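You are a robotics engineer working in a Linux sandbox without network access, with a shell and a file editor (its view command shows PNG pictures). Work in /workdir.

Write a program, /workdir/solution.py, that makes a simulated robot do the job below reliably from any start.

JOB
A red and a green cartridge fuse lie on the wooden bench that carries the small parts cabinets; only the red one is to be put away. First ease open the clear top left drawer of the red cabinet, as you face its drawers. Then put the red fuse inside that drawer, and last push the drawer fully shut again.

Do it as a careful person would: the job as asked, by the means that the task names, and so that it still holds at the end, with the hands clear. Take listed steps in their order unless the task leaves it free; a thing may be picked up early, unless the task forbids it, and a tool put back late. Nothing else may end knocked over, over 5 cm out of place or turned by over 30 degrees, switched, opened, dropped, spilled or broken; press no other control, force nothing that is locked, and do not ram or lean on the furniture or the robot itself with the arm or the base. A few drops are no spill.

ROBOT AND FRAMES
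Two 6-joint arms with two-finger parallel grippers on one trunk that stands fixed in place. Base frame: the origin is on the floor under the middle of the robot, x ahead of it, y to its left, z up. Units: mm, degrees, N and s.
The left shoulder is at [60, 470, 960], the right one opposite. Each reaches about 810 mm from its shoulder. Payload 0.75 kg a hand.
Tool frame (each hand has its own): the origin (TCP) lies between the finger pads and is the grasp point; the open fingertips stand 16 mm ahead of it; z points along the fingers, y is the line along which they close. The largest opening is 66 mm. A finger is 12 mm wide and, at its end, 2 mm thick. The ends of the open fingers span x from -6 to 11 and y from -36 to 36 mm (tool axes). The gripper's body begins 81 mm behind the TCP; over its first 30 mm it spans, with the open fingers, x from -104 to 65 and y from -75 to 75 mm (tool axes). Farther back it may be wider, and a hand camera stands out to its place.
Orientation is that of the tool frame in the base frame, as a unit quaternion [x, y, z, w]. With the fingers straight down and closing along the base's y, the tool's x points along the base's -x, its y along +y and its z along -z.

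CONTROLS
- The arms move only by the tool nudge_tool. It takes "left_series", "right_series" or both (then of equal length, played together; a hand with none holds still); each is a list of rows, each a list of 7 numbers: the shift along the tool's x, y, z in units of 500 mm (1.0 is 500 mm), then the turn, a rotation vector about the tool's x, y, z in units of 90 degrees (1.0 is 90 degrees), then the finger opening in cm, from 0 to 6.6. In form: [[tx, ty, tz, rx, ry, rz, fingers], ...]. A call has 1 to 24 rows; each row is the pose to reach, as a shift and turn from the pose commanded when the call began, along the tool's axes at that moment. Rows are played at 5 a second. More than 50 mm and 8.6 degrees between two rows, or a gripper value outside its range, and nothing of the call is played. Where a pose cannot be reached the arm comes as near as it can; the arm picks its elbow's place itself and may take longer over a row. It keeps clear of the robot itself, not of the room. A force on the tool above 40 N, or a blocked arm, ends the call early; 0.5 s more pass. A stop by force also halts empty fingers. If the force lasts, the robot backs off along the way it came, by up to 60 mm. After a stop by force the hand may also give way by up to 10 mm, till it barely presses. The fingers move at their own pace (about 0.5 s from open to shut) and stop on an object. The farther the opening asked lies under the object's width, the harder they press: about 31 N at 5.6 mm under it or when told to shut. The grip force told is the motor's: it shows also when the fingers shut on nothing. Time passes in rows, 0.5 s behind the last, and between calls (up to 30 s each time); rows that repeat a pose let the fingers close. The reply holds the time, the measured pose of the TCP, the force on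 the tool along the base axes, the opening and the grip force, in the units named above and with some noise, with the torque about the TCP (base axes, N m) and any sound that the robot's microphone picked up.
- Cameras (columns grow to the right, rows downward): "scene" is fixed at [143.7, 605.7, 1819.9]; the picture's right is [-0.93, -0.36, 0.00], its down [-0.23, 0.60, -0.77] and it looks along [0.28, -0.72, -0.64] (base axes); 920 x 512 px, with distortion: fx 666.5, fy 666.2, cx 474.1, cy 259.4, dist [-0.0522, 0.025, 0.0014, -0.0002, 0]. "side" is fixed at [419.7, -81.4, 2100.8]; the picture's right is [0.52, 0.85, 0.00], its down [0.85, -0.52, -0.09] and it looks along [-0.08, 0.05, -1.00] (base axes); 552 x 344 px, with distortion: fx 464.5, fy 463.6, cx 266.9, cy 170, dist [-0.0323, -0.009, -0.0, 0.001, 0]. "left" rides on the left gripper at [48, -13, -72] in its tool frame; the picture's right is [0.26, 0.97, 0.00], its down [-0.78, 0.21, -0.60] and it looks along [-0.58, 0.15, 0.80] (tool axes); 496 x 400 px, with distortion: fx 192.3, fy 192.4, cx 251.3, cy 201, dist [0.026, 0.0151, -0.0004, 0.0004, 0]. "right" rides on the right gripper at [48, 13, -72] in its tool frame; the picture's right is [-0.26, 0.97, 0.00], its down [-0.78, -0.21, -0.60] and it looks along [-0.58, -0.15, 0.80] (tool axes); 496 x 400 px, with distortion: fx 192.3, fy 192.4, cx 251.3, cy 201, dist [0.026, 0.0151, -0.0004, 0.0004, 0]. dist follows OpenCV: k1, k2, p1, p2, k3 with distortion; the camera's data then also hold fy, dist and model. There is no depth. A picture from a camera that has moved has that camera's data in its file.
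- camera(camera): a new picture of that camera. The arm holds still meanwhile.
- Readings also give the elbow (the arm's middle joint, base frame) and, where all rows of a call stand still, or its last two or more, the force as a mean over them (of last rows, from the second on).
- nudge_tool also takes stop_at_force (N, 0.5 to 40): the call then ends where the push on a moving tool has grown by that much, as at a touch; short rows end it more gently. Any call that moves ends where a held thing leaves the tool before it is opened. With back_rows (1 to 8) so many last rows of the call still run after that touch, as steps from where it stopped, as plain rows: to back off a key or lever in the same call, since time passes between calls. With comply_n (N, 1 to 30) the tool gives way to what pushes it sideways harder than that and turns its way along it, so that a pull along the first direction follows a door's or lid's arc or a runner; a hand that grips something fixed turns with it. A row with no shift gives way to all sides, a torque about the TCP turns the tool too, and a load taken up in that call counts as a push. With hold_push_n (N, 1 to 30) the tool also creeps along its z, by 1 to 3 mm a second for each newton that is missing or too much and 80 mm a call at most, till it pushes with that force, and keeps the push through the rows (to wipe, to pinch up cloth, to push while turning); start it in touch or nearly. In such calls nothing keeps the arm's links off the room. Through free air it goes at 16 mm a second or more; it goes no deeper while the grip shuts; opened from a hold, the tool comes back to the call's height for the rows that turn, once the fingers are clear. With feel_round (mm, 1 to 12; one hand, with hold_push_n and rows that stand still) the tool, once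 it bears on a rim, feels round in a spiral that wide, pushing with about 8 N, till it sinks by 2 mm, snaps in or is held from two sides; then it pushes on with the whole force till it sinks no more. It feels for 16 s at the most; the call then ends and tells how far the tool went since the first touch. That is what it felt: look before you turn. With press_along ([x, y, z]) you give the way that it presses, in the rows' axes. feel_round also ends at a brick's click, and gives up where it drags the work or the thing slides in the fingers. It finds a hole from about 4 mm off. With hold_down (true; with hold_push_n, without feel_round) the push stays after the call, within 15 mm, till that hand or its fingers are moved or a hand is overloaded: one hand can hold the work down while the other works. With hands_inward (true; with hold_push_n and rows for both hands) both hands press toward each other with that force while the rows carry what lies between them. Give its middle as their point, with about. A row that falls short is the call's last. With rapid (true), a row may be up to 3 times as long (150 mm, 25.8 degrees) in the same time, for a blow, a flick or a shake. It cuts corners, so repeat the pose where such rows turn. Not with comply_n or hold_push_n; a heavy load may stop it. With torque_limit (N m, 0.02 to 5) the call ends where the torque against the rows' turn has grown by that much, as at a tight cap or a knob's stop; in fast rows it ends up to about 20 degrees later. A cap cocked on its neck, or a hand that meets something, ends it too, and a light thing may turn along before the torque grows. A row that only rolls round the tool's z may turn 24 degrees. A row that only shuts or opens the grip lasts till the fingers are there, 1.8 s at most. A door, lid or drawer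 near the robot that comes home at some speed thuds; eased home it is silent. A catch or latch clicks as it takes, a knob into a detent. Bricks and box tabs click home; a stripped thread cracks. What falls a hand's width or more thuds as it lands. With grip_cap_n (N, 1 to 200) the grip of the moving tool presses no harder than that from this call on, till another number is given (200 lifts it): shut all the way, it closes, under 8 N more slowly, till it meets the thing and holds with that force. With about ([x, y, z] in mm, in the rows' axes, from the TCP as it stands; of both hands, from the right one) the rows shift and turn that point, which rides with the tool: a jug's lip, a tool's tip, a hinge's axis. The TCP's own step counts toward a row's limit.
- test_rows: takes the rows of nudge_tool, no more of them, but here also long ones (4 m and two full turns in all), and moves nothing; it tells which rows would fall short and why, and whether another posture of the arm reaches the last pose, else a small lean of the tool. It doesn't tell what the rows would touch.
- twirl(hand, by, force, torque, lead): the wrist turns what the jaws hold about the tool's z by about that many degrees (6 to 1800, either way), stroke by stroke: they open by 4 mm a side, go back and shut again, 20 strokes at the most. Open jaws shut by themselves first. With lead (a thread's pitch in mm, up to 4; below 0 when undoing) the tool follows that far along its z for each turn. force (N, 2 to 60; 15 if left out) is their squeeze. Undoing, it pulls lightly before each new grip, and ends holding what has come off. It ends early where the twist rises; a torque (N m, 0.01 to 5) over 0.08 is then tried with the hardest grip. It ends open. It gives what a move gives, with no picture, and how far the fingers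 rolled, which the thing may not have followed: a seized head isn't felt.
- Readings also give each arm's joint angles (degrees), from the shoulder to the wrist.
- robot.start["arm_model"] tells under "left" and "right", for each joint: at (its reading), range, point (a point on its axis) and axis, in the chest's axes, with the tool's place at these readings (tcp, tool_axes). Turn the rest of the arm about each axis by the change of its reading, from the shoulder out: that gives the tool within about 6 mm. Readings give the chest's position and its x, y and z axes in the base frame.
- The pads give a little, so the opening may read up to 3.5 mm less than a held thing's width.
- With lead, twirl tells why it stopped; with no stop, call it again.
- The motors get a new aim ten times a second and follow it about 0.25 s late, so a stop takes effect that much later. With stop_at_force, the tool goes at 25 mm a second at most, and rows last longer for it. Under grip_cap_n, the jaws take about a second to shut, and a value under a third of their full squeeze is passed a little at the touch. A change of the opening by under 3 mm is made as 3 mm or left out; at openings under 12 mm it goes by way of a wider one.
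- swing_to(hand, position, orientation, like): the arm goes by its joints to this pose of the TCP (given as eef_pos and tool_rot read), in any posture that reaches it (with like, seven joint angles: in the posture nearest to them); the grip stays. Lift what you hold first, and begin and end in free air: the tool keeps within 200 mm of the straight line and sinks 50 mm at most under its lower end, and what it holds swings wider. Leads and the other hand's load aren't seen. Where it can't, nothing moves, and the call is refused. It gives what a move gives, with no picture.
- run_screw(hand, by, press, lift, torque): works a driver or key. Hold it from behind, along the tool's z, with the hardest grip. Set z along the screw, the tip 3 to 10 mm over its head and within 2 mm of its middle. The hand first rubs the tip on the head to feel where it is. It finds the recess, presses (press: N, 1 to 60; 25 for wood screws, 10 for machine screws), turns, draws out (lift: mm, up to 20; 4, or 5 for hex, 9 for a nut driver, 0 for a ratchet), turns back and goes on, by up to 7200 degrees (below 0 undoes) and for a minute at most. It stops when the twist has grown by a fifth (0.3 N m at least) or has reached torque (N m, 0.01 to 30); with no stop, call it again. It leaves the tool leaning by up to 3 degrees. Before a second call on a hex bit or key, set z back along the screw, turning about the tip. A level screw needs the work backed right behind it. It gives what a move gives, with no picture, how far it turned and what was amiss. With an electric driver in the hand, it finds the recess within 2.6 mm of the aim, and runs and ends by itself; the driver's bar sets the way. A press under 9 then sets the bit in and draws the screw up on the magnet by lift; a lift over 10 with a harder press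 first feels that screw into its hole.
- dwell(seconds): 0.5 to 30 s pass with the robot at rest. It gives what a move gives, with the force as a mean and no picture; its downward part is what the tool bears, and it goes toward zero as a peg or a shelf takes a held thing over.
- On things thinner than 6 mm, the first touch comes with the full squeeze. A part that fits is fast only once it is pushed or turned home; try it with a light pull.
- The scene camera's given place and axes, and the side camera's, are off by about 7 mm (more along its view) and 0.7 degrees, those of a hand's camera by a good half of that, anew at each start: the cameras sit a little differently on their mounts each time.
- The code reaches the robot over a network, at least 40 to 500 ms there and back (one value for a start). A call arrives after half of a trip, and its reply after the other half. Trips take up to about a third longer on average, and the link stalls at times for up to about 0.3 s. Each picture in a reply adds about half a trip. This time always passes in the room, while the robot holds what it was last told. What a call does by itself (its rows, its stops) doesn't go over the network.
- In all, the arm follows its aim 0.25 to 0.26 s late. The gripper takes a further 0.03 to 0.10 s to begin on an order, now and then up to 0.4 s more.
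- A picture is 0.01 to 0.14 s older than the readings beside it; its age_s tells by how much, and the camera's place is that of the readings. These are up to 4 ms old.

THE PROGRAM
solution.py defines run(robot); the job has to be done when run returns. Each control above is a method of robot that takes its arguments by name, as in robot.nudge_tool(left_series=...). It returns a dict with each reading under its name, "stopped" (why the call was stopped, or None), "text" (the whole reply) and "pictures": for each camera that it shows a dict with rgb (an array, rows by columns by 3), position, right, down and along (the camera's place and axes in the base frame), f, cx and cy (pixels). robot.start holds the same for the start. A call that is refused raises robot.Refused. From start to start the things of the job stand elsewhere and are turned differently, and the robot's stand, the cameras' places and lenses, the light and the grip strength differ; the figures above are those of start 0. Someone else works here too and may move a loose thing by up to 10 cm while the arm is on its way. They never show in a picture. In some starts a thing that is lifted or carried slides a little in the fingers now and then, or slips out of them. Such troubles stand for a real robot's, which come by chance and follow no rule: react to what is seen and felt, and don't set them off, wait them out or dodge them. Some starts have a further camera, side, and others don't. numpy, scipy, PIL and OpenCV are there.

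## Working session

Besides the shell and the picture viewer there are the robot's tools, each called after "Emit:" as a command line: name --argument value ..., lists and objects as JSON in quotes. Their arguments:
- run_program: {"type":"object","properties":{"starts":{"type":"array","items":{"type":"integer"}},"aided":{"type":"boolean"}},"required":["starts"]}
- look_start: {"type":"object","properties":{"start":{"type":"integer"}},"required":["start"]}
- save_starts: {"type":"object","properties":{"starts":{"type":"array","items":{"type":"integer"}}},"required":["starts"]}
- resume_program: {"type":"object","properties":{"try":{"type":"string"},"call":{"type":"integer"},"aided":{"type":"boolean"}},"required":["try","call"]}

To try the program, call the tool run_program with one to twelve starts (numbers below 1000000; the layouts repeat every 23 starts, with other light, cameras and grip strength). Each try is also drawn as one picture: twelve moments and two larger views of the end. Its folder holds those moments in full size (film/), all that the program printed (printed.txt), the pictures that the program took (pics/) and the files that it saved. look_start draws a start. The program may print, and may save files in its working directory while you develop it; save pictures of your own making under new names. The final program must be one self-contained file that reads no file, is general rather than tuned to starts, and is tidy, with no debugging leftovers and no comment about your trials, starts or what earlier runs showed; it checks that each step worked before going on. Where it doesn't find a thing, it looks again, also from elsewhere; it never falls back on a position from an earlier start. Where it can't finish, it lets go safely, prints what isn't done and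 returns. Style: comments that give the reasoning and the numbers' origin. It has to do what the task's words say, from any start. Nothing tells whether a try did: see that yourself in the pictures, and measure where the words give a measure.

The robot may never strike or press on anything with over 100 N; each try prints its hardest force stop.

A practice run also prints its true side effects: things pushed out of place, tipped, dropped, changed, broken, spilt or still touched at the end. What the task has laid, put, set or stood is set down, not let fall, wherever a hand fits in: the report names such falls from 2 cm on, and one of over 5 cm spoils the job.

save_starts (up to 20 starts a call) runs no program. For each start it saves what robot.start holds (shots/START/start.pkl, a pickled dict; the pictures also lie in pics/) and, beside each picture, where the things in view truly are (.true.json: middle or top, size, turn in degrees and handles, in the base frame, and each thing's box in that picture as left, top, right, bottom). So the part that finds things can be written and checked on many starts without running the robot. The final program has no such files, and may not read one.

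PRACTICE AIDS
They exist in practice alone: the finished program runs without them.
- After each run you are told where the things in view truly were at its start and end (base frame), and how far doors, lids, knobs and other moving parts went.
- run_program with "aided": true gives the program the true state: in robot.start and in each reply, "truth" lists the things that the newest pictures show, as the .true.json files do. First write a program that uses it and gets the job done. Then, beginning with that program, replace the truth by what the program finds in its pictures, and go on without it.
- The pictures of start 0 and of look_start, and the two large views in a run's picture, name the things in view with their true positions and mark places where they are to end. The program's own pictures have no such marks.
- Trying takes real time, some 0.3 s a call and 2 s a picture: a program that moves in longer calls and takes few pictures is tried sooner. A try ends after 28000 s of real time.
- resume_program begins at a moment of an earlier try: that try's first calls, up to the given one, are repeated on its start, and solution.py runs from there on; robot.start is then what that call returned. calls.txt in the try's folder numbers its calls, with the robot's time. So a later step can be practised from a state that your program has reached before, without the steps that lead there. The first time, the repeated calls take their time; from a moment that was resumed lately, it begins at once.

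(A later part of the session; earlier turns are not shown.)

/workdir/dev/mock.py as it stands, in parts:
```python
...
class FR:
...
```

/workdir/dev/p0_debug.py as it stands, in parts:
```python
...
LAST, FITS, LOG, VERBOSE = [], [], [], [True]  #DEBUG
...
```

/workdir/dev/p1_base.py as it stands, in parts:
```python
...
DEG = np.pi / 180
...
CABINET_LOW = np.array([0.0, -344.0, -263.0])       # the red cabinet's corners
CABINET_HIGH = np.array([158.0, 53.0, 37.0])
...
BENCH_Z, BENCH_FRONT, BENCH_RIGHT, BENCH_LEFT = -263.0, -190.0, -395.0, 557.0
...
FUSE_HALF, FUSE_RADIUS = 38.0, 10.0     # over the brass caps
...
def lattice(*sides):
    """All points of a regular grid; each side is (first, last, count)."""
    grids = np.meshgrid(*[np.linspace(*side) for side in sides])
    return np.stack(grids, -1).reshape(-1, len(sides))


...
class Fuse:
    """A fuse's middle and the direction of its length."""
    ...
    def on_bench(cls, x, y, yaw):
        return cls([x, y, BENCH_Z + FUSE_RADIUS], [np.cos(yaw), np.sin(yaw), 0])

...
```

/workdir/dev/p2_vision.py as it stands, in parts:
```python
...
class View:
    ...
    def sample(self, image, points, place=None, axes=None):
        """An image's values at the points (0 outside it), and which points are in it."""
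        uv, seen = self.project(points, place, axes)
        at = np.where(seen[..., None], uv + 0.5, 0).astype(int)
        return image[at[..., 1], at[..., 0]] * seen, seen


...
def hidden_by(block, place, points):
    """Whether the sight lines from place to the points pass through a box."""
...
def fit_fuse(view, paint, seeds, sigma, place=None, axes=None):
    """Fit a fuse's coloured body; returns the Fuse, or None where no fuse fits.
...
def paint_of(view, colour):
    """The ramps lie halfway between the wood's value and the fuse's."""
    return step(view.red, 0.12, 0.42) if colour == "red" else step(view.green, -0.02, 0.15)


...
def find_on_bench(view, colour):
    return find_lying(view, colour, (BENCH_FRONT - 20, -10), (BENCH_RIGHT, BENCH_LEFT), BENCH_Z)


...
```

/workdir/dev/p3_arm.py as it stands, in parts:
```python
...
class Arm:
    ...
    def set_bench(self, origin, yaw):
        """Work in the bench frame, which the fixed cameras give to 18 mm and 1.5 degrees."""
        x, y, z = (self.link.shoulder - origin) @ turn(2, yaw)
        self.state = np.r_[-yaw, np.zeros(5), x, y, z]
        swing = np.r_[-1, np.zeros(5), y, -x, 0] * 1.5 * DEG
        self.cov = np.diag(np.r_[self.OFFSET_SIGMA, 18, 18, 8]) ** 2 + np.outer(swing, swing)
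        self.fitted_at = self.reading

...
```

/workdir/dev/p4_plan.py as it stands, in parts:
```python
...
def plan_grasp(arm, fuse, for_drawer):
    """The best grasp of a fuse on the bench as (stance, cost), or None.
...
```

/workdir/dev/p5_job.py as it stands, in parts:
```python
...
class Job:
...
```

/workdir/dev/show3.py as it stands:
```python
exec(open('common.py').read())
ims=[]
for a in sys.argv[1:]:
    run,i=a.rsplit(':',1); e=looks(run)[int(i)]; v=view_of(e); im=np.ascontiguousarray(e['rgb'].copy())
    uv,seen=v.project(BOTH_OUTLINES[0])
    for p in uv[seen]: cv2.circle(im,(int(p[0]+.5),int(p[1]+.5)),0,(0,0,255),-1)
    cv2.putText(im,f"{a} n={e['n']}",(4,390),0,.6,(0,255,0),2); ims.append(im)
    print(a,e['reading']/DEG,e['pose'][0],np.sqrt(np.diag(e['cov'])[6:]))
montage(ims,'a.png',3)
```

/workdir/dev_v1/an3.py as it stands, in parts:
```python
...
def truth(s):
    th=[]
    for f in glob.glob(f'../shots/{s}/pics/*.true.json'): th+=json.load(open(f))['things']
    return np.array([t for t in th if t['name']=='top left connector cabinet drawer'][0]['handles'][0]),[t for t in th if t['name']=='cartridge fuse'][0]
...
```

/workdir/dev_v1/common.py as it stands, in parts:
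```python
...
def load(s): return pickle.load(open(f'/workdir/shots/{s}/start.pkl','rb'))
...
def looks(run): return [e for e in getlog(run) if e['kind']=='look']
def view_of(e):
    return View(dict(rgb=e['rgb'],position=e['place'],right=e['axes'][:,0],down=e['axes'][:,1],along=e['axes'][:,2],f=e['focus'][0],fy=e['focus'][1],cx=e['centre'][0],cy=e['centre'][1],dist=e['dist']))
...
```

View /workdir/runs/015_start239/film.png

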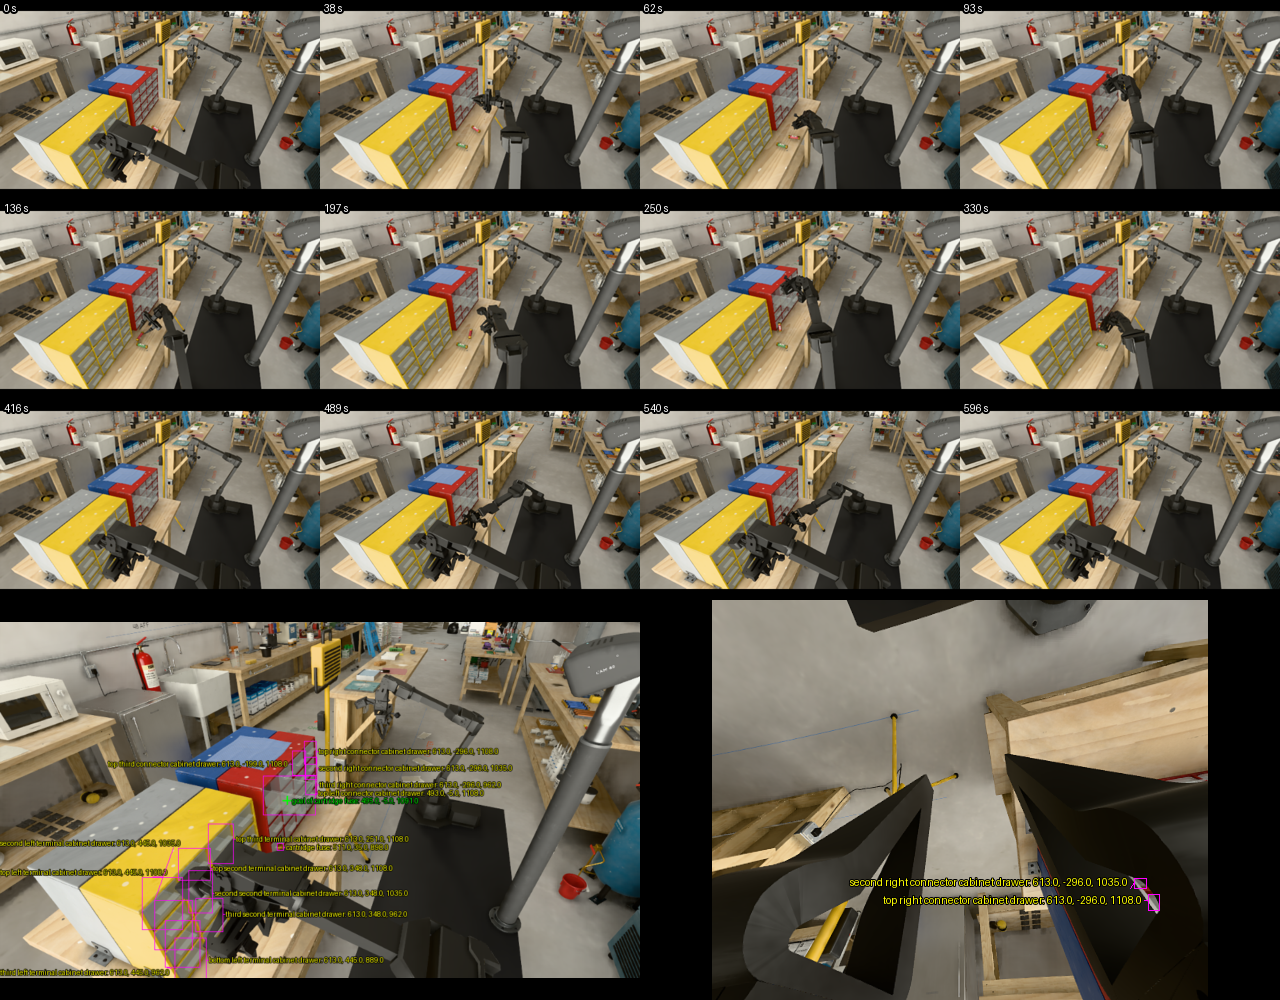

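```bash
cd /workdir; d=runs/015_start239; grep -n -i "left the tool" $d/calls.txt | cut -c1-250; wc -l $d/calls.txt; head -5 $d/calls.txt | cut -c1-250; ls $d/film; cut -c1-190 $d/debug.txt | tail -n +150 | head -70; grep -l "LOST" runs/*/printed.txt | while read f; do echo $f $(grep LOST $f); done
```

```text
239 runs/015_start239/calls.txt
1 0.9 s swing_to
2 5.2 s nudge_tool
3 5.5 s camera
4 10.9 s nudge_tool
5 11.8 s swing_to
00_0s.png
01_38s.png
02_62s.png
03_93s.png
04_136s.png
05_197s.png
06_250s.png
07_330s.png
08_416s.png
09_489s.png
10_540s.png
11_596s.png
  look 30 left 115 at [-272.   328.5  -24.1] jump [-1.6 -1.3 -0.9] [0.  0.1 0. ] off [ 0.8  0.   0.8 -3.3 -1.3  0.1]
  fuse None [(0.7, 0.14, True)] green [-102.   157.  -252.8]
    route 0 gaps 221 205 221 bend 0 dq [ 46.7 -12.1   6.4 -14.5  -0.7  47.1] minx -272
  look 31 left 46 at [-271.4  478.5  -21.2] jump [-1.9 -0.1 -0.6] [ 0.   0.4 -0.1] off [ 0.8 -0.   0.8 -3.3 -0.8  0.2]
  fuse None [(1.0, 0.86, True)] green [-103.3  159.1 -252.4]
    route 0 gaps 220 171 171 bend 0 dq [  1.3  21.3 -28.1  -3.7  26.4   0.6] minx -271
    route 0 gaps 201 79 120 bend 0 dq [ 72.8  44.8 -42.3 -20.2 -11.   70.2] minx -270
  look 32 right 138 at [-269.5  -19.2  -21.9] jump [ 1.6 -0.7 -0.3] [-0.1 -0.1  0.1] off [-0.4  0.2  0.2  1.   1.2 -2.4]
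  fuse None [(0.98, 0.99, True)] green [-101.1  158.9 -255.2]
    route 0 gaps 119 119 163 bend 0 dq [ -7.7 -30.6  41.6   1.3 -12.9  -3.7] minx -270
  look 33 right 141 at [-271.9 -167.8  -20.1] jump [-0.5  1.9 -1.1] [ 0.  -0.1 -0.4] off [-0.4  0.4  0.   0.8  1.3 -2. ]
  fuse (array([ -16.7,   47.4, -252. ]), 23) [(0.66, 0.37, True)] green [-101.1  158.9 -255.2]
= pick left False [ -37.7   40.2 -247.5] [ 7.7 42.5  8. ]
    route 0 gaps 164 145 200 bend 0 dq [-65.3 -13.6   0.1  18.9  24.3 -67. ] minx -272
    route 1 gaps 171 32 59 bend 5 dq [-73.8  48.5 -22.1  52.  -25.7 103.8] minx -239
  look 34 left 94 at [-190.3   41.8 -102.8] jump [ 1.1 -0.6 -1.1] [ 0.1 -0.8  0.2] off [ 0.7  0.3  0.8 -2.5 -0.8 -0.4]
  fuse (array([  -7.7,   43. , -259.6]), 6) [(0.84, 0.98, True)] green [-101.1  158.9 -255.2]
  grasp [ -33.7   41.5 -254.7] [ 3.3 40.9 -8.9] 232
    route 1 gaps 61 14 14 bend 3 dq [ 18.6   9.3   2.5  -7.1 -35.7  -7.5] minx -190
  look 35 left 29 at [ -46.2   41.8 -214.1] jump [ 3.9 -0.5  1.9] [-0.  -0.8 -0. ] off [ 0.8  0.5  0.3 -1.6 -0.9 -0.8]
  fuse None [(0.35, 0.54, True)] green [-101.1  158.9 -255.2]
origin [ 534.9  -15.6 1116.6] -0.8
  fuse None [(0.98, 0.51, True)] green [ -94.7  177.9 -253.4]
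  fuse None [(1.0, 0.88, True)] green [ -93.2  168.4 -253.1]
    route 1 gaps 11 11 120 bend 9 dq [ -17.9  -14.   -21.5  -23.8   51.3 -163.3] minx -270
  look 36 left 77 at [-272.4   29.6  -17.6] jump [-2.8 -0.1  1.3] [-0.7  1.2 -1.5] off [ 1.1 -0.1  0.5 -3.2 -1.2  0.5]
  fuse None [(0.84, 0.14, True)] green [ -98.3  160.3 -258.1]
    route 0 gaps 121 121 169 bend 0 dq [  7.5 -29.4  41.    0.5 -12.4   2.7] minx -272
  look 37 left 118 at [-269.2  178.   -21.5] jump [-0.7 -0.3 -0.4] [-0.  -0.1  0. ] off [ 1.  -0.1  0.6 -3.1 -1.3  0.4]
  fuse None [(0.45, 0.22, True)] green [ -99.4  157.4 -256.7]
    route 0 gaps 168 168 221 bend 0 dq [ 18.2 -23.6  21.1  -3.7  -2.6  18.3] minx -270
  look 38 left 111 at [-271.6  327.6  -22.2] jump [-1.2 -1.  -1. ] [0.1 0.1 0. ] off [ 0.9 -0.1  0.7 -3.2 -1.2  0.2]
  fuse None [(0.7, 0.07, True)] green [-103.2  157.8 -252.4]
    route 0 gaps 221 206 221 bend 0 dq [ 46.6 -12.2   6.8 -14.7  -1.1  47.1] minx -272
  look 39 left 55 at [-271.   478.1  -20.3] jump [-1.5 -0.2 -0.1] [-0.2  0.4 -0. ] off [ 1.  -0.1  0.6 -3.4 -0.8  0.3]
  fuse None [(1.0, 0.89, True)] green [-102.7  157.2 -253.6]
    route 0 gaps 219 172 172 bend 0 dq [  0.9  20.6 -27.2  -3.2  25.7   0.2] minx -271
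    route 0 gaps 200 79 120 bend 0 dq [ 72.7  44.8 -43.1 -20.  -10.5  69.5] minx -270
  look 40 right 143 at [-268.8  -18.9  -19.7] jump [ 0.1 -1.4  1.3] [-0.1  0.1  0.3] off [-0.4  0.2 -0.1  0.9  1.5 -2.4]
  fuse None [(0.99, 0.99, True)] green [-103.2  157.6 -252.5]
    route 0 gaps 119 119 162 bend 0 dq [ -7.6 -30.8  42.5   1.  -13.5  -3.1] minx -270
  look 41 right 143 at [-271.1 -165.7  -20.8] jump [-0.8  1.5 -1.6] [ 0.  -0.2 -0.3] off [-0.4  0.3  0.1  0.7  1.2 -2. ]
  fuse (array([ -20.1,   45.8, -250.4]), 29) [(0.76, 0.35, True)] green [-103.2  157.6 -252.5]
= pick left False [ -37.9   38.8 -246.8] [ 7.6 42.5  2.6]
    route 0 gaps 162 145 200 bend 0 dq [-65.2 -13.9   0.4  18.9  24.5 -66.6] minx -271
    route 1 gaps 173 40 69 bend 8 dq [-74.5  47.2 -15.1  56.9 -34.9  99.2] minx -243
  look 42 left 94 at [-189.2   30.7 -119.4] jump [ 1.5 -1.2 -0.2] [ 0.2 -0.9  0.1] off [ 0.9  0.4  0.4 -2.4 -0.6 -0.1]
  fuse (array([ -12.1,   41.8, -253.1]), 5) [(0.97, 0.79, True)] green [-103.2  157.6 -252.5]
  grasp [ -37.    39.4 -249.2] [ 3.6 41.9  4.1] 161
    route 1 gaps 70 17 17 bend 7 dq [ 16.6  17.5 -18.5 -11.6 -10.    6.6] minx -189
  look 43 left None at [ -53.    36.4 -208.5] jump [0. 0. 0.] [0. 0. 0.] off [ 0.9  0.4  0.4 -2.4 -0.6 -0.1]
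  fuse None [(0.33, 0.5, True)] green [-103.2  157.6 -252.5]
origin [ 535.7  -15.4 1118.6] -0.9
  fuse None [(0.99, 0.84, True)] green [ -96.1  176.9 -253.3]
  fuse None [(1.0, 0.89, True)] green [ -95.2  169.3 -253.4]
    route 1 gaps 18 18 120 bend 7 dq [ -15.   -19.9   -9.2  -23.6   35.2 -173.4] minx -270
  look 44 left 80 at [-270.6   28.3  -15.3] jump [-0.   0.4  3.1] [-0.8  0.3 -0.8] off [ 1.2 -0.2  0.4 -3.1 -1.   0.7]
  fuse (array([ -13.7,   37.9, -250.2]), 4) [(0.87, 0.26, True)] green [ -99.8  160.  -257.2]
= pick right False [ -37.5   35.9 -245.8] [ 2.5 42.   7.3]
    route 0 gaps 123 86 173 bend 0 dq [ 73.3 -44.2  42.4 -21.7   9.8  68.3] minx -271
    route 1 gaps 201 32 45 bend 15 dq [  72.7   60.3  -41.3  -46.2  -35.4 -104.2] minx -245
  look 45 right 81 at [-169.6   54.2 -114.6] jump [1.  0.1 1.5] [ 0.1  0.1 -0. ] off [-0.5  0.2 -0.1  0.9  1.3 -2.2]
  fuse (array([ -12.7,   43.5, -253.1]), 25) [(0.67, 0.45, True)] green [-100.7  160.5 -256.9]
  grasp [ -36.1   35.  -249. ] [ 6.  42.6  5.9] 247
    route 1 gaps 43 15 15 bend 19 dq [-14.5   7.2   3.    7.5 -22.1  -3.3] minx -170
  look 46 right None at [ -49.3   30.2 -208. ] jump [0. 0. 0.] [0. 0. 0.] off [-0.5  0.2 -0.1  0.9  1.3 -2.2]
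  fuse None [(0.32, 0.84, True)] green [-100.7  160.5 -256.9]
origin [ 533.5  -18.1 1119.6] -1.2
  fuse None [(0.99, 0.85, True)] green [ -95.2  179.2 -253.4]
  fuse None [(0.99, 0.85, True)] green [ -95.2  179.2 -253.4]
runs/010_start2/printed.txt LOST at [-112. -12. -215.]
runs/010_start5/printed.txt LOST at [ -67. 256. -203.]
runs/012_start2/printed.txt LOST at [-141. -109. -207.]
runs/013_start134/printed.txt LOST at [-102. 284. -200.]
runs/015_start237/printed.txt LOST at [-154. 118. -196.]
runs/015_start239/printed.txt LOST at [-145. 125. -38.] LOST at [-113. 114. -37.]
```

```bash
cd /workdir/dev; cp -r /workdir/dev /workdir/dev_v2; cat ed.py build.sh; cat mock.py; python3 show3.py 15:239:28 15:239:32 15:239:33 15:239:34 15:239:35 15:239:45
```

```text
def rep(f,a,b):
    s=open(f).read()
    assert s.count(a)==1,(f,a,s.count(a))
    open(f,'w').write(s.replace(a,b))
def between(f,a,b,new):
    s=open(f).read(); i=s.index(a); j=s.index(b,i) if b else len(s)
    open(f,'w').write(s[:i]+new+s[j:])
#!/bin/bash
cd /workdir/dev
if [ "$1" = final ]; then cat p1_base.py p2_vision.py p3_arm.py p4_plan.py p5_job.py | grep -v '#DEBUG' > ../solution.py
else cat p1_base.py p0_debug.py p2_vision.py p3_arm.py p4_plan.py p5_job.py > ../solution.py; fi
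python -m py_compile ../solution.py && wc -l ../solution.py
"""kinematic mock: python mock.py first last [mode]"""
exec(open('common.py').read())
VERBOSE[0]=0
W={}
class FR:
    class Refused(Exception): pass
    def __init__(s,st): s.start=st
    def camera(s,camera): return {'pictures':{camera:s.start['pictures'][camera]}}
def m_sync(s): s.aim=s.command=s.reading
def m_move(s,path,pace=28,touch=False):
    if s.command is None: s.sync()
    path=np.atleast_2d(path); last=s.reading+s.state[:6]; dense=[]
    for g in path: dense+=s.rows_between(last,g,6); last=g
    dense=np.array(dense)
    who=[f.name for f in __import__('traceback').extract_stack()][-6:]
    if s.cov is not None and s.state[8]<0 and 'slide_to' not in who and not ('m_feel' in who and 'shut_drawer' in who):
        b=hand_balls(s.name,max(s.opening,s.width),8)
        if s.held is not None: b=np.r_[b,s.held.balls()]
        g=s.gaps(dense,b,hollow='lower' in who,landing=pace<20).min()
        k='lower' if 'lower' in who else 'travel' if 'travel' in who else 'local'
        W['gap'][k]=min(W['gap'].get(k,99),round(float(g)))
        o=W['job'].other(s)
        A=np.array(s.link.forward(dense)[::2]+s.link.forward(dense)[3:]).reshape(-1,3)+s.link.shoulder
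        B=np.array(o.link.forward(o.reading)[::2]+o.link.forward(o.reading)[3:])+o.link.shoulder
        W['gap']['arms']=min(W['gap'].get('arms',999),round(np.linalg.norm(A[:,None]-B,axis=-1).min()))
        if s.held is not None: W['gap']['x']=min(W['gap'].get('x',0),round(s.link.forward(dense)[0][:,0].min()+s.state[6]))
    W['rows']+=len(dense)*6/pace
    s.reading=s.aim=path[-1]-s.state[:6]
    if s.opening>0: s.width=s.opening
    return True
def m_feel(s,stance,direction,reach,stride): s.follow(stance,6,True); return True
def m_grip(s,o):
    s.opening=o; t,a=s.pose()
    if o==0:
        s.width=2.6 if t[2]>-100 else 16.6
        if t[2]<-100:
            ax=W['red'].axis@a; ax[1]=0
            mid=(W['red'].middle-t)@a; mid[1]=0
            W['in']=Fuse(mid,ax); W['red']=None; W['seq']+=s.name[0]+'(%d)'%(s.reading[2]/DEG)
    else:
        if W.get('in'):
            mid=t+a@W['in'].middle; ax=a@W['in'].axis; W['in']=None
            if t[2]<-100: W['red']=Fuse.on_bench(*(mid[:2]+np.random.normal(0,3,2)),np.arctan2(ax[1],ax[0])+np.random.normal(0,.1)); W['seq']+='>'
            else: W['seq']+=' D%d(%d)'%(mid[2]-DRAWER_FLOOR-10,s.reading[2]/DEG)
        s.width=o; s.held=None
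    return s.width
def m_locate(s,v): s.located=True
Arm.sync,Arm.move,Arm.feel,Arm.grip,Arm.locate=m_sync,m_move,m_feel,m_grip,m_locate
Arm.picture=lambda s:None; Arm.learn_mount=lambda s,v:None
find_on_bench=lambda v,c:W[c]; find_held=lambda *a:W['in']; find_lying=lambda *a:Fuse([0,0,0],[1,0,0]); find_cabinet=lambda v:(W['O'],0.0)
_route=Arm.route
EFF=[]
def debug_route(arm,effort,*a): EFF.append(effort)
def trial(s,red=None,green=None):
    st=load(s); O,f=truth(s)
    v=View(st['pictures']['side']); v.place=v.place-O
    W.clear(); W.update(O=O,gap={},rows=0,seq=''); EFF.clear()
    W['green']=green or find_lying0(v,'green',(-210,-10),(-395,557),BENCH_Z)
    W['red']=red(Fuse.on_bench(*(np.array(f['centre'])-O)[:2],f['yaw']*DEG),W['green']) if red else Fuse.on_bench(*(np.array(f['centre'])-O)[:2],f['yaw']*DEG)
    d='%d O%s red%s %d green%s'%(s,O[:2].round().astype(int),W['red'].middle[:2].round().astype(int),W['red'].yaw/DEG,W['green'].middle[:2].round().astype(int))
    W['job']=job=Job(FR(st)); t0=time.time(); err=''
    try: job.do()
    except Trouble as e: err='FAIL '+str(e)
    job.clear_away()
    return d+' %s %s %s eff %d rows %d %.0fs %s'%(job.placer.name[0],W['seq'],' '.join('%s=%s'%i for i in W['gap'].items()),max(EFF),W['rows'],time.time()-t0,err)
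ns={}; exec(open('p1_base.py').read()+open('p0_debug.py').read()+open('p2_vision.py').read(),ns); find_lying0=ns['find_lying']
def moved(rng):
    def f(red,green):
        while True:
            r=100*np.sqrt(rng.uniform(.1,1)); a=rng.uniform(0,7)
            n=Fuse.on_bench(*(red.middle[:2]+r*np.array([np.cos(a),np.sin(a)])),red.yaw+rng.normal(0,.3))
            b=n.balls()
            if b[:,0].min()>BENCH_FRONT+5 and b[:,0].max()<-30 and gap_to_fuse(b[:,:3],b[:,3],green)>15: return n
    return f
if __name__=='__main__':
    a,b=int(sys.argv[1]),int(sys.argv[2])
    for i in range(a,b):
        print(i,trial(i%23,moved(np.random.default_rng(i)) if i>=23 else None),flush=True)
15:239:28 [-73.1 -54.6  38.8  21.8  98.2 -68.8] [-268.7   29.8  -15.7] [2.9 1.9 2.3]
15:239:32 [ 72.9 -53.5  37.7 -20.3  97.5  70.8] [-269.5  -19.2  -21.9] [5.6 3.3 3.8]
15:239:33 [ 65.3 -84.5  79.5 -19.   84.5  67.3] [-271.9 -167.8  -20.1] [4.7 3.1 3.7]
15:239:34 [-73.6 -49.2  56.9  51.8  83.4 103.7] [-190.3   41.8 -102.8] [2.2 1.7 2.3]
15:239:35 [-55.2 -39.8  59.2  44.6  48.   95.8] [ -46.2   41.8 -214.1] [2.2 1.7 2.3]
15:239:45 [  72.6  -38.5   39.8  -46.2   72.7 -103.9] [-169.6   54.2 -114.6] [3.9 2.5 3.4]
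```

View /workdir/v/a.png

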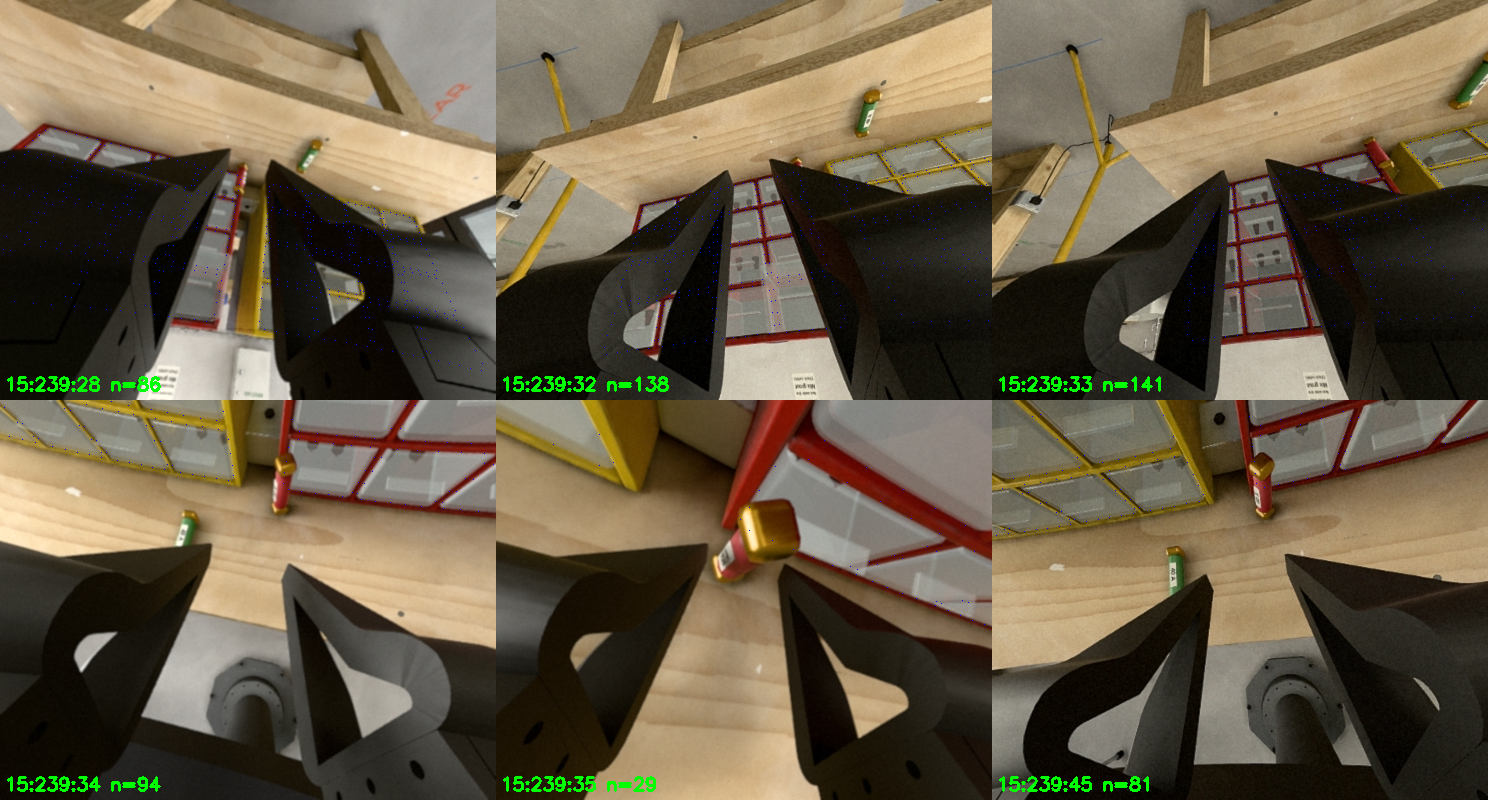

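```bash
cd /workdir/dev; cat > t11.py <<'EOF'
exec(open('common.py').read())
VERBOSE[0]=0
_search=search
VAL=[]
def search(*a,**k):
    r=_search(*a,**k); VAL.append(r[1]); return r
def upright(view,colour,xs=(-210,-10),ys=(-395,557)):
    paint=paint_of(view,colour); floor=BENCH_Z
    spots=lattice(*[(a,b,int((b-a)/5)+1) for a,b in (xs,ys)],(floor+FUSE_HALF,floor+FUSE_HALF,1))
    spots=spots[(view.sample(paint,spots+[0,0,20])[0]>0.5)|(view.sample(paint,spots-[0,0,20])[0]>0.5)]
    spots=spots[~hidden_by((CABINET_LOW-5,CABINET_HIGH+5),view.place,spots)[0]]
    if len(spots)<5: return None
    seeds=np.array([[*s,0,90*DEG] for s in spots[::1+len(spots)//3000]])
    return fit_fuse(view,paint,seeds,np.array([1e4,1e4,6,.5*DEG,.5*DEG]))
for run in sys.argv[1:]:
    for i,e in enumerate(looks(run)):
        v=view_of(e)
        VAL.clear(); a=find_on_bench(v,'red'); va=VAL[-1] if VAL else 0; la=LAST[-1]
        VAL.clear(); b=upright(v,'red'); vb=VAL[-1] if VAL else 0; lb=LAST[-1]
        if b: print(run,i,'cam',e['place'].round(),'lie',a and (a.middle.round(),round(a.yaw/DEG)),'%.2f'%va,'up',b.middle.round(),'%.2f'%vb,lb,'<<<' if (not a or vb>va) else '')
EOF
python3 t11.py 15:239 > /tmp/a.txt & python3 t11.py 15:237 15:242 15:246 15:251 14:119 14:122 14:125 14:127 14:130 14:135 13:121 13:123 13:126 13:128 > /tmp/b.txt; wait; cat /tmp/a.txt /tmp/b.txt
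```

```text
15:239 21 cam [-165.  182.  -31.] lie (array([-109.,   48., -256.]), 107) 1.05 up [-115.   66. -224.] 0.60 (0.7, 0.32, True) 
15:239 28 cam [-335.   22.   38.] lie None 0.00 up [ -34.   42. -221.] 0.62 (0.69, 0.67, True) <<<
15:239 33 cam [-339. -158.   27.] lie (array([ -17.,   47., -252.]), 24) 0.70 up [ -25.   45. -228.] 0.87 (0.74, 0.96, True) <<<
15:239 34 cam [-213.   31.  -21.] lie (array([  -8.,   43., -259.]), 5) 0.82 up [ -23.   43. -231.] 0.82 (0.88, 0.82, True) 
15:239 36 cam [-338.   23.   37.] lie (array([ -12.,   40., -250.]), 4) 0.75 up [ -34.   41. -221.] 0.61 (0.73, 0.64, True) 
15:239 38 cam [-338.  318.   31.] lie None 0.74 up [ -44.   54. -213.] 0.74 (0.73, 0.69, True) <<<
15:239 41 cam [-339. -156.   26.] lie (array([ -22.,   44., -248.]), 29) 0.68 up [ -30.   40. -224.] 0.90 (0.88, 0.95, True) <<<
15:239 42 cam [-218.   25.  -39.] lie (array([ -12.,   42., -253.]), 5) 0.94 up [ -29.   42. -226.] 0.73 (0.81, 0.78, True) 
15:239 45 cam [-186.   45.  -34.] lie (array([ -12.,   42., -253.]), 15) 0.64 up [ -24.   38. -233.] 0.73 (0.75, 0.78, True) <<<
15:239 47 cam [-336.   18.   29.] lie (array([  -9.,   38., -250.]), 7) 0.73 up [ -36.   39. -220.] 0.51 (0.6, 0.56, True) 
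15:239 48 cam [-164.  -69.  -38.] lie (array([ -17.,   52., -257.]), 43) 0.83 up [ -25.   45. -232.] 0.89 (0.78, 0.97, True) <<<
15:239 50 cam [-336.   17.   31.] lie (array([ -15.,   38., -249.]), 5) 0.72 up [ -37.   38. -219.] 0.53 (0.62, 0.62, True) 
15:239 51 cam [-189.  -10.  -40.] lie (array([ -10.,   44., -258.]), 18) 0.83 up [ -23.   41. -233.] 0.97 (0.98, 0.93, True) <<<
15:239 53 cam [-337.   19.   33.] lie (array([ -15.,   38., -248.]), 6) 0.73 up [ -24.   38. -229.] 0.62 (0.69, 0.63, True) 
15:239 54 cam [-206.    9.  -39.] lie (array([ -11.,   41., -257.]), 10) 0.92 up [ -27.   39. -228.] 0.78 (0.88, 0.79, True) 
15:237 0 cam [-335. -172.  164.] lie (array([-145.,  135., -255.]), 67) 0.82 up [-151.  121. -224.] 0.63 (0.59, 0.37, True) 
15:246 3 cam [-194.  -83.  -11.] lie (array([-101.,   28., -255.]), 41) 0.96 up [-112.   16. -224.] 0.44 (0.65, 0.3, True) 
14:125 5 cam [-120.   40. -122.] lie (array([-140.,  -35., -254.]), 69) 1.09 up [-133.  -17. -224.] 0.60 (0.55, 0.49, True) 
14:127 4 cam [-216.   27.   -4.] lie (array([ -79.,   39., -251.]), 11) 1.02 up [ -94.   37. -223.] 0.62 (0.74, 0.22, True) 
13:123 9 cam [-229.   -8.  -13.] lie (array([-112.,   71., -257.]), 26) 1.04 up [-127.   61. -223.] 0.59 (0.64, 0.35, True) 
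13:128 3 cam [-332.  189.  156.] lie (array([ -92.,  166., -250.]), 170) 1.07 up [-106.  167. -224.] 0.70 (0.63, 0.29, True) 
```

```bash
cd /workdir/dev; cat > t12.py <<'EOF'
exec(open('mock.py').read().split("if __name__")[0])
s=int(sys.argv[1]); st=load(s); O,f=truth(s)
job=Job(FR(st)); job.room.travel=121
for a in job.arms: a.set_bench(O,0.0)
for y in (100,-100):
  print('y',y)
  for yaw in (90,75,60,45,30,0):
    row=''
    for gap in (0,5,10,15,20,25,30,40):
        x=-3-gap-10-28*abs(np.cos(yaw*DEG))-(10*abs(np.cos(yaw*DEG))*abs(np.sin(yaw*DEG)))
        fu=Fuse.on_bench(x,y,yaw*DEG)
        ps=[p for p in (plan_grasp(a,fu,False) for a in job.arms) if p]
        row+=' %4d:%-12s'%(x,'%d/%d/%d'%tuple(min(ps,key=lambda p:p[1])[0][3:]/DEG) if ps else '-')
    print(yaw,row,flush=True)
EOF
python3 t12.py 9 > /tmp/a.txt & python3 t12.py 0 > /tmp/b.txt; wait; cat /tmp/a.txt /tmp/b.txt
```

```text
y 100
90   -13:-             -18:-             -23:-             -28:-             -33:-             -38:74/29/-32     -43:69/24/-32     -53:91/3/-32    
75   -22:-             -27:-             -32:62/39/-31     -37:62/35/-31     -42:69/32/-31     -47:70/33/-28     -52:66/34/-25     -62:65/40/-17   
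60   -31:50/40/-29     -36:54/38/-30     -41:54/39/-23     -46:56/37/-21     -51:57/39/-19     -56:54/40/-13     -61:55/37/-15     -71:54/36/-10   
45   -37:36/42/-11     -42:38/41/-10     -47:39/39/-9      -52:42/38/-9      -57:43/37/-8      -62:44/38/-6      -67:43/36/-6      -77:45/34/-4    
30   -41:25/41/-4      -46:27/37/-4      -51:26/34/-6      -56:30/35/-5      -61:28/32/-5      -66:28/30/-6      -71:30/33/-1      -81:30/29/-3    
0   -41:3/35/0        -46:0/32/-1       -51:1/30/-1       -56:0/27/1        -61:2/26/0        -66:1/22/0        -71:1/24/0        -81:0/25/0      
y -100
90   -13:-             -18:-             -23:-             -28:-             -33:-             -38:290/36/32     -43:286/30/32     -53:274/6/31    
75   -22:-             -27:-             -32:55/38/-31     -37:55/30/-32     -42:55/35/-28     -47:72/30/-29     -52:70/29/-26     -62:68/35/-19   
60   -31:45/41/-28     -36:48/40/-27     -41:50/37/-24     -46:49/39/-19     -51:48/40/-15     -56:47/38/-14     -61:62/33/-17     -71:61/42/-7    
45   -37:33/42/-10     -42:38/42/-10     -47:37/40/-9      -52:40/33/-9      -57:40/30/-8      -62:37/27/-5      -67:44/36/2       -77:47/30/1     
30   -41:25/41/-4      -46:27/38/-3      -51:26/33/-2      -56:28/28/-3      -61:28/25/-2      -66:29/24/0       -71:29/21/-1      -81:29/22/-1    
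0   -41:-3/35/0       -46:-1/32/0       -51:0/30/2        -56:-1/27/0       -61:0/26/0        -66:-1/23/0       -71:0/23/0        -81:0/22/0      
y 100
90   -13:-             -18:-             -23:-             -28:-             -33:-             -38:66/21/-32     -43:69/24/-32     -53:90/0/-31    
75   -22:-             -27:-             -32:55/33/-31     -37:64/33/-32     -42:70/29/-31     -47:71/28/-30     -52:70/28/-28     -62:67/30/-24   
60   -31:52/38/-31     -36:56/39/-30     -41:45/37/-23     -46:54/36/-21     -51:58/33/-22     -56:54/33/-17     -61:57/29/-21     -71:52/30/-15   
45   -37:36/42/-12     -42:40/41/-10     -47:39/40/-9      -52:41/38/-9      -57:45/36/-10     -62:42/36/-7      -67:42/33/-8      -77:46/31/-9    
30   -41:25/41/-4      -46:27/38/-3      -51:30/34/-7      -56:27/32/-6      -61:28/32/-6      -66:28/31/-4      -71:27/31/-3      -81:29/28/-3    
0   -41:0/34/0        -46:0/32/0        -51:1/30/-1       -56:0/27/1        -61:0/27/-1       -66:1/22/0        -71:0/22/0        -81:0/21/0      
y -100
90   -13:-             -18:-             -23:-             -28:-             -33:-             -38:290/36/32     -43:286/30/32     -53:274/6/31    
75   -22:-             -27:-             -32:54/37/-32     -37:55/30/-32     -42:75/22/-32     -47:73/26/-30     -52:71/28/-26     -62:72/31/-21   
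60   -31:47/41/-29     -36:53/35/-32     -41:48/39/-23     -46:43/38/-15     -51:61/33/-21     -56:60/32/-18     -61:54/31/-12     -71:61/41/-8    
45   -37:33/42/-11     -42:37/38/-14     -47:37/40/-11     -52:38/35/-9      -57:37/28/-11     -62:41/39/4       -67:44/33/0       -77:44/27/1     
30   -41:24/42/-4      -46:26/38/-4      -51:27/32/-4      -56:28/29/-3      -61:29/27/-2      -66:29/23/-2      -71:28/21/-1      -81:28/23/-1    
0   -41:0/35/-1       -46:-1/32/0       -51:-1/30/0       -56:-1/27/0       -61:-1/28/0       -66:-1/23/0       -71:0/23/0        -81:0/24/0      
```

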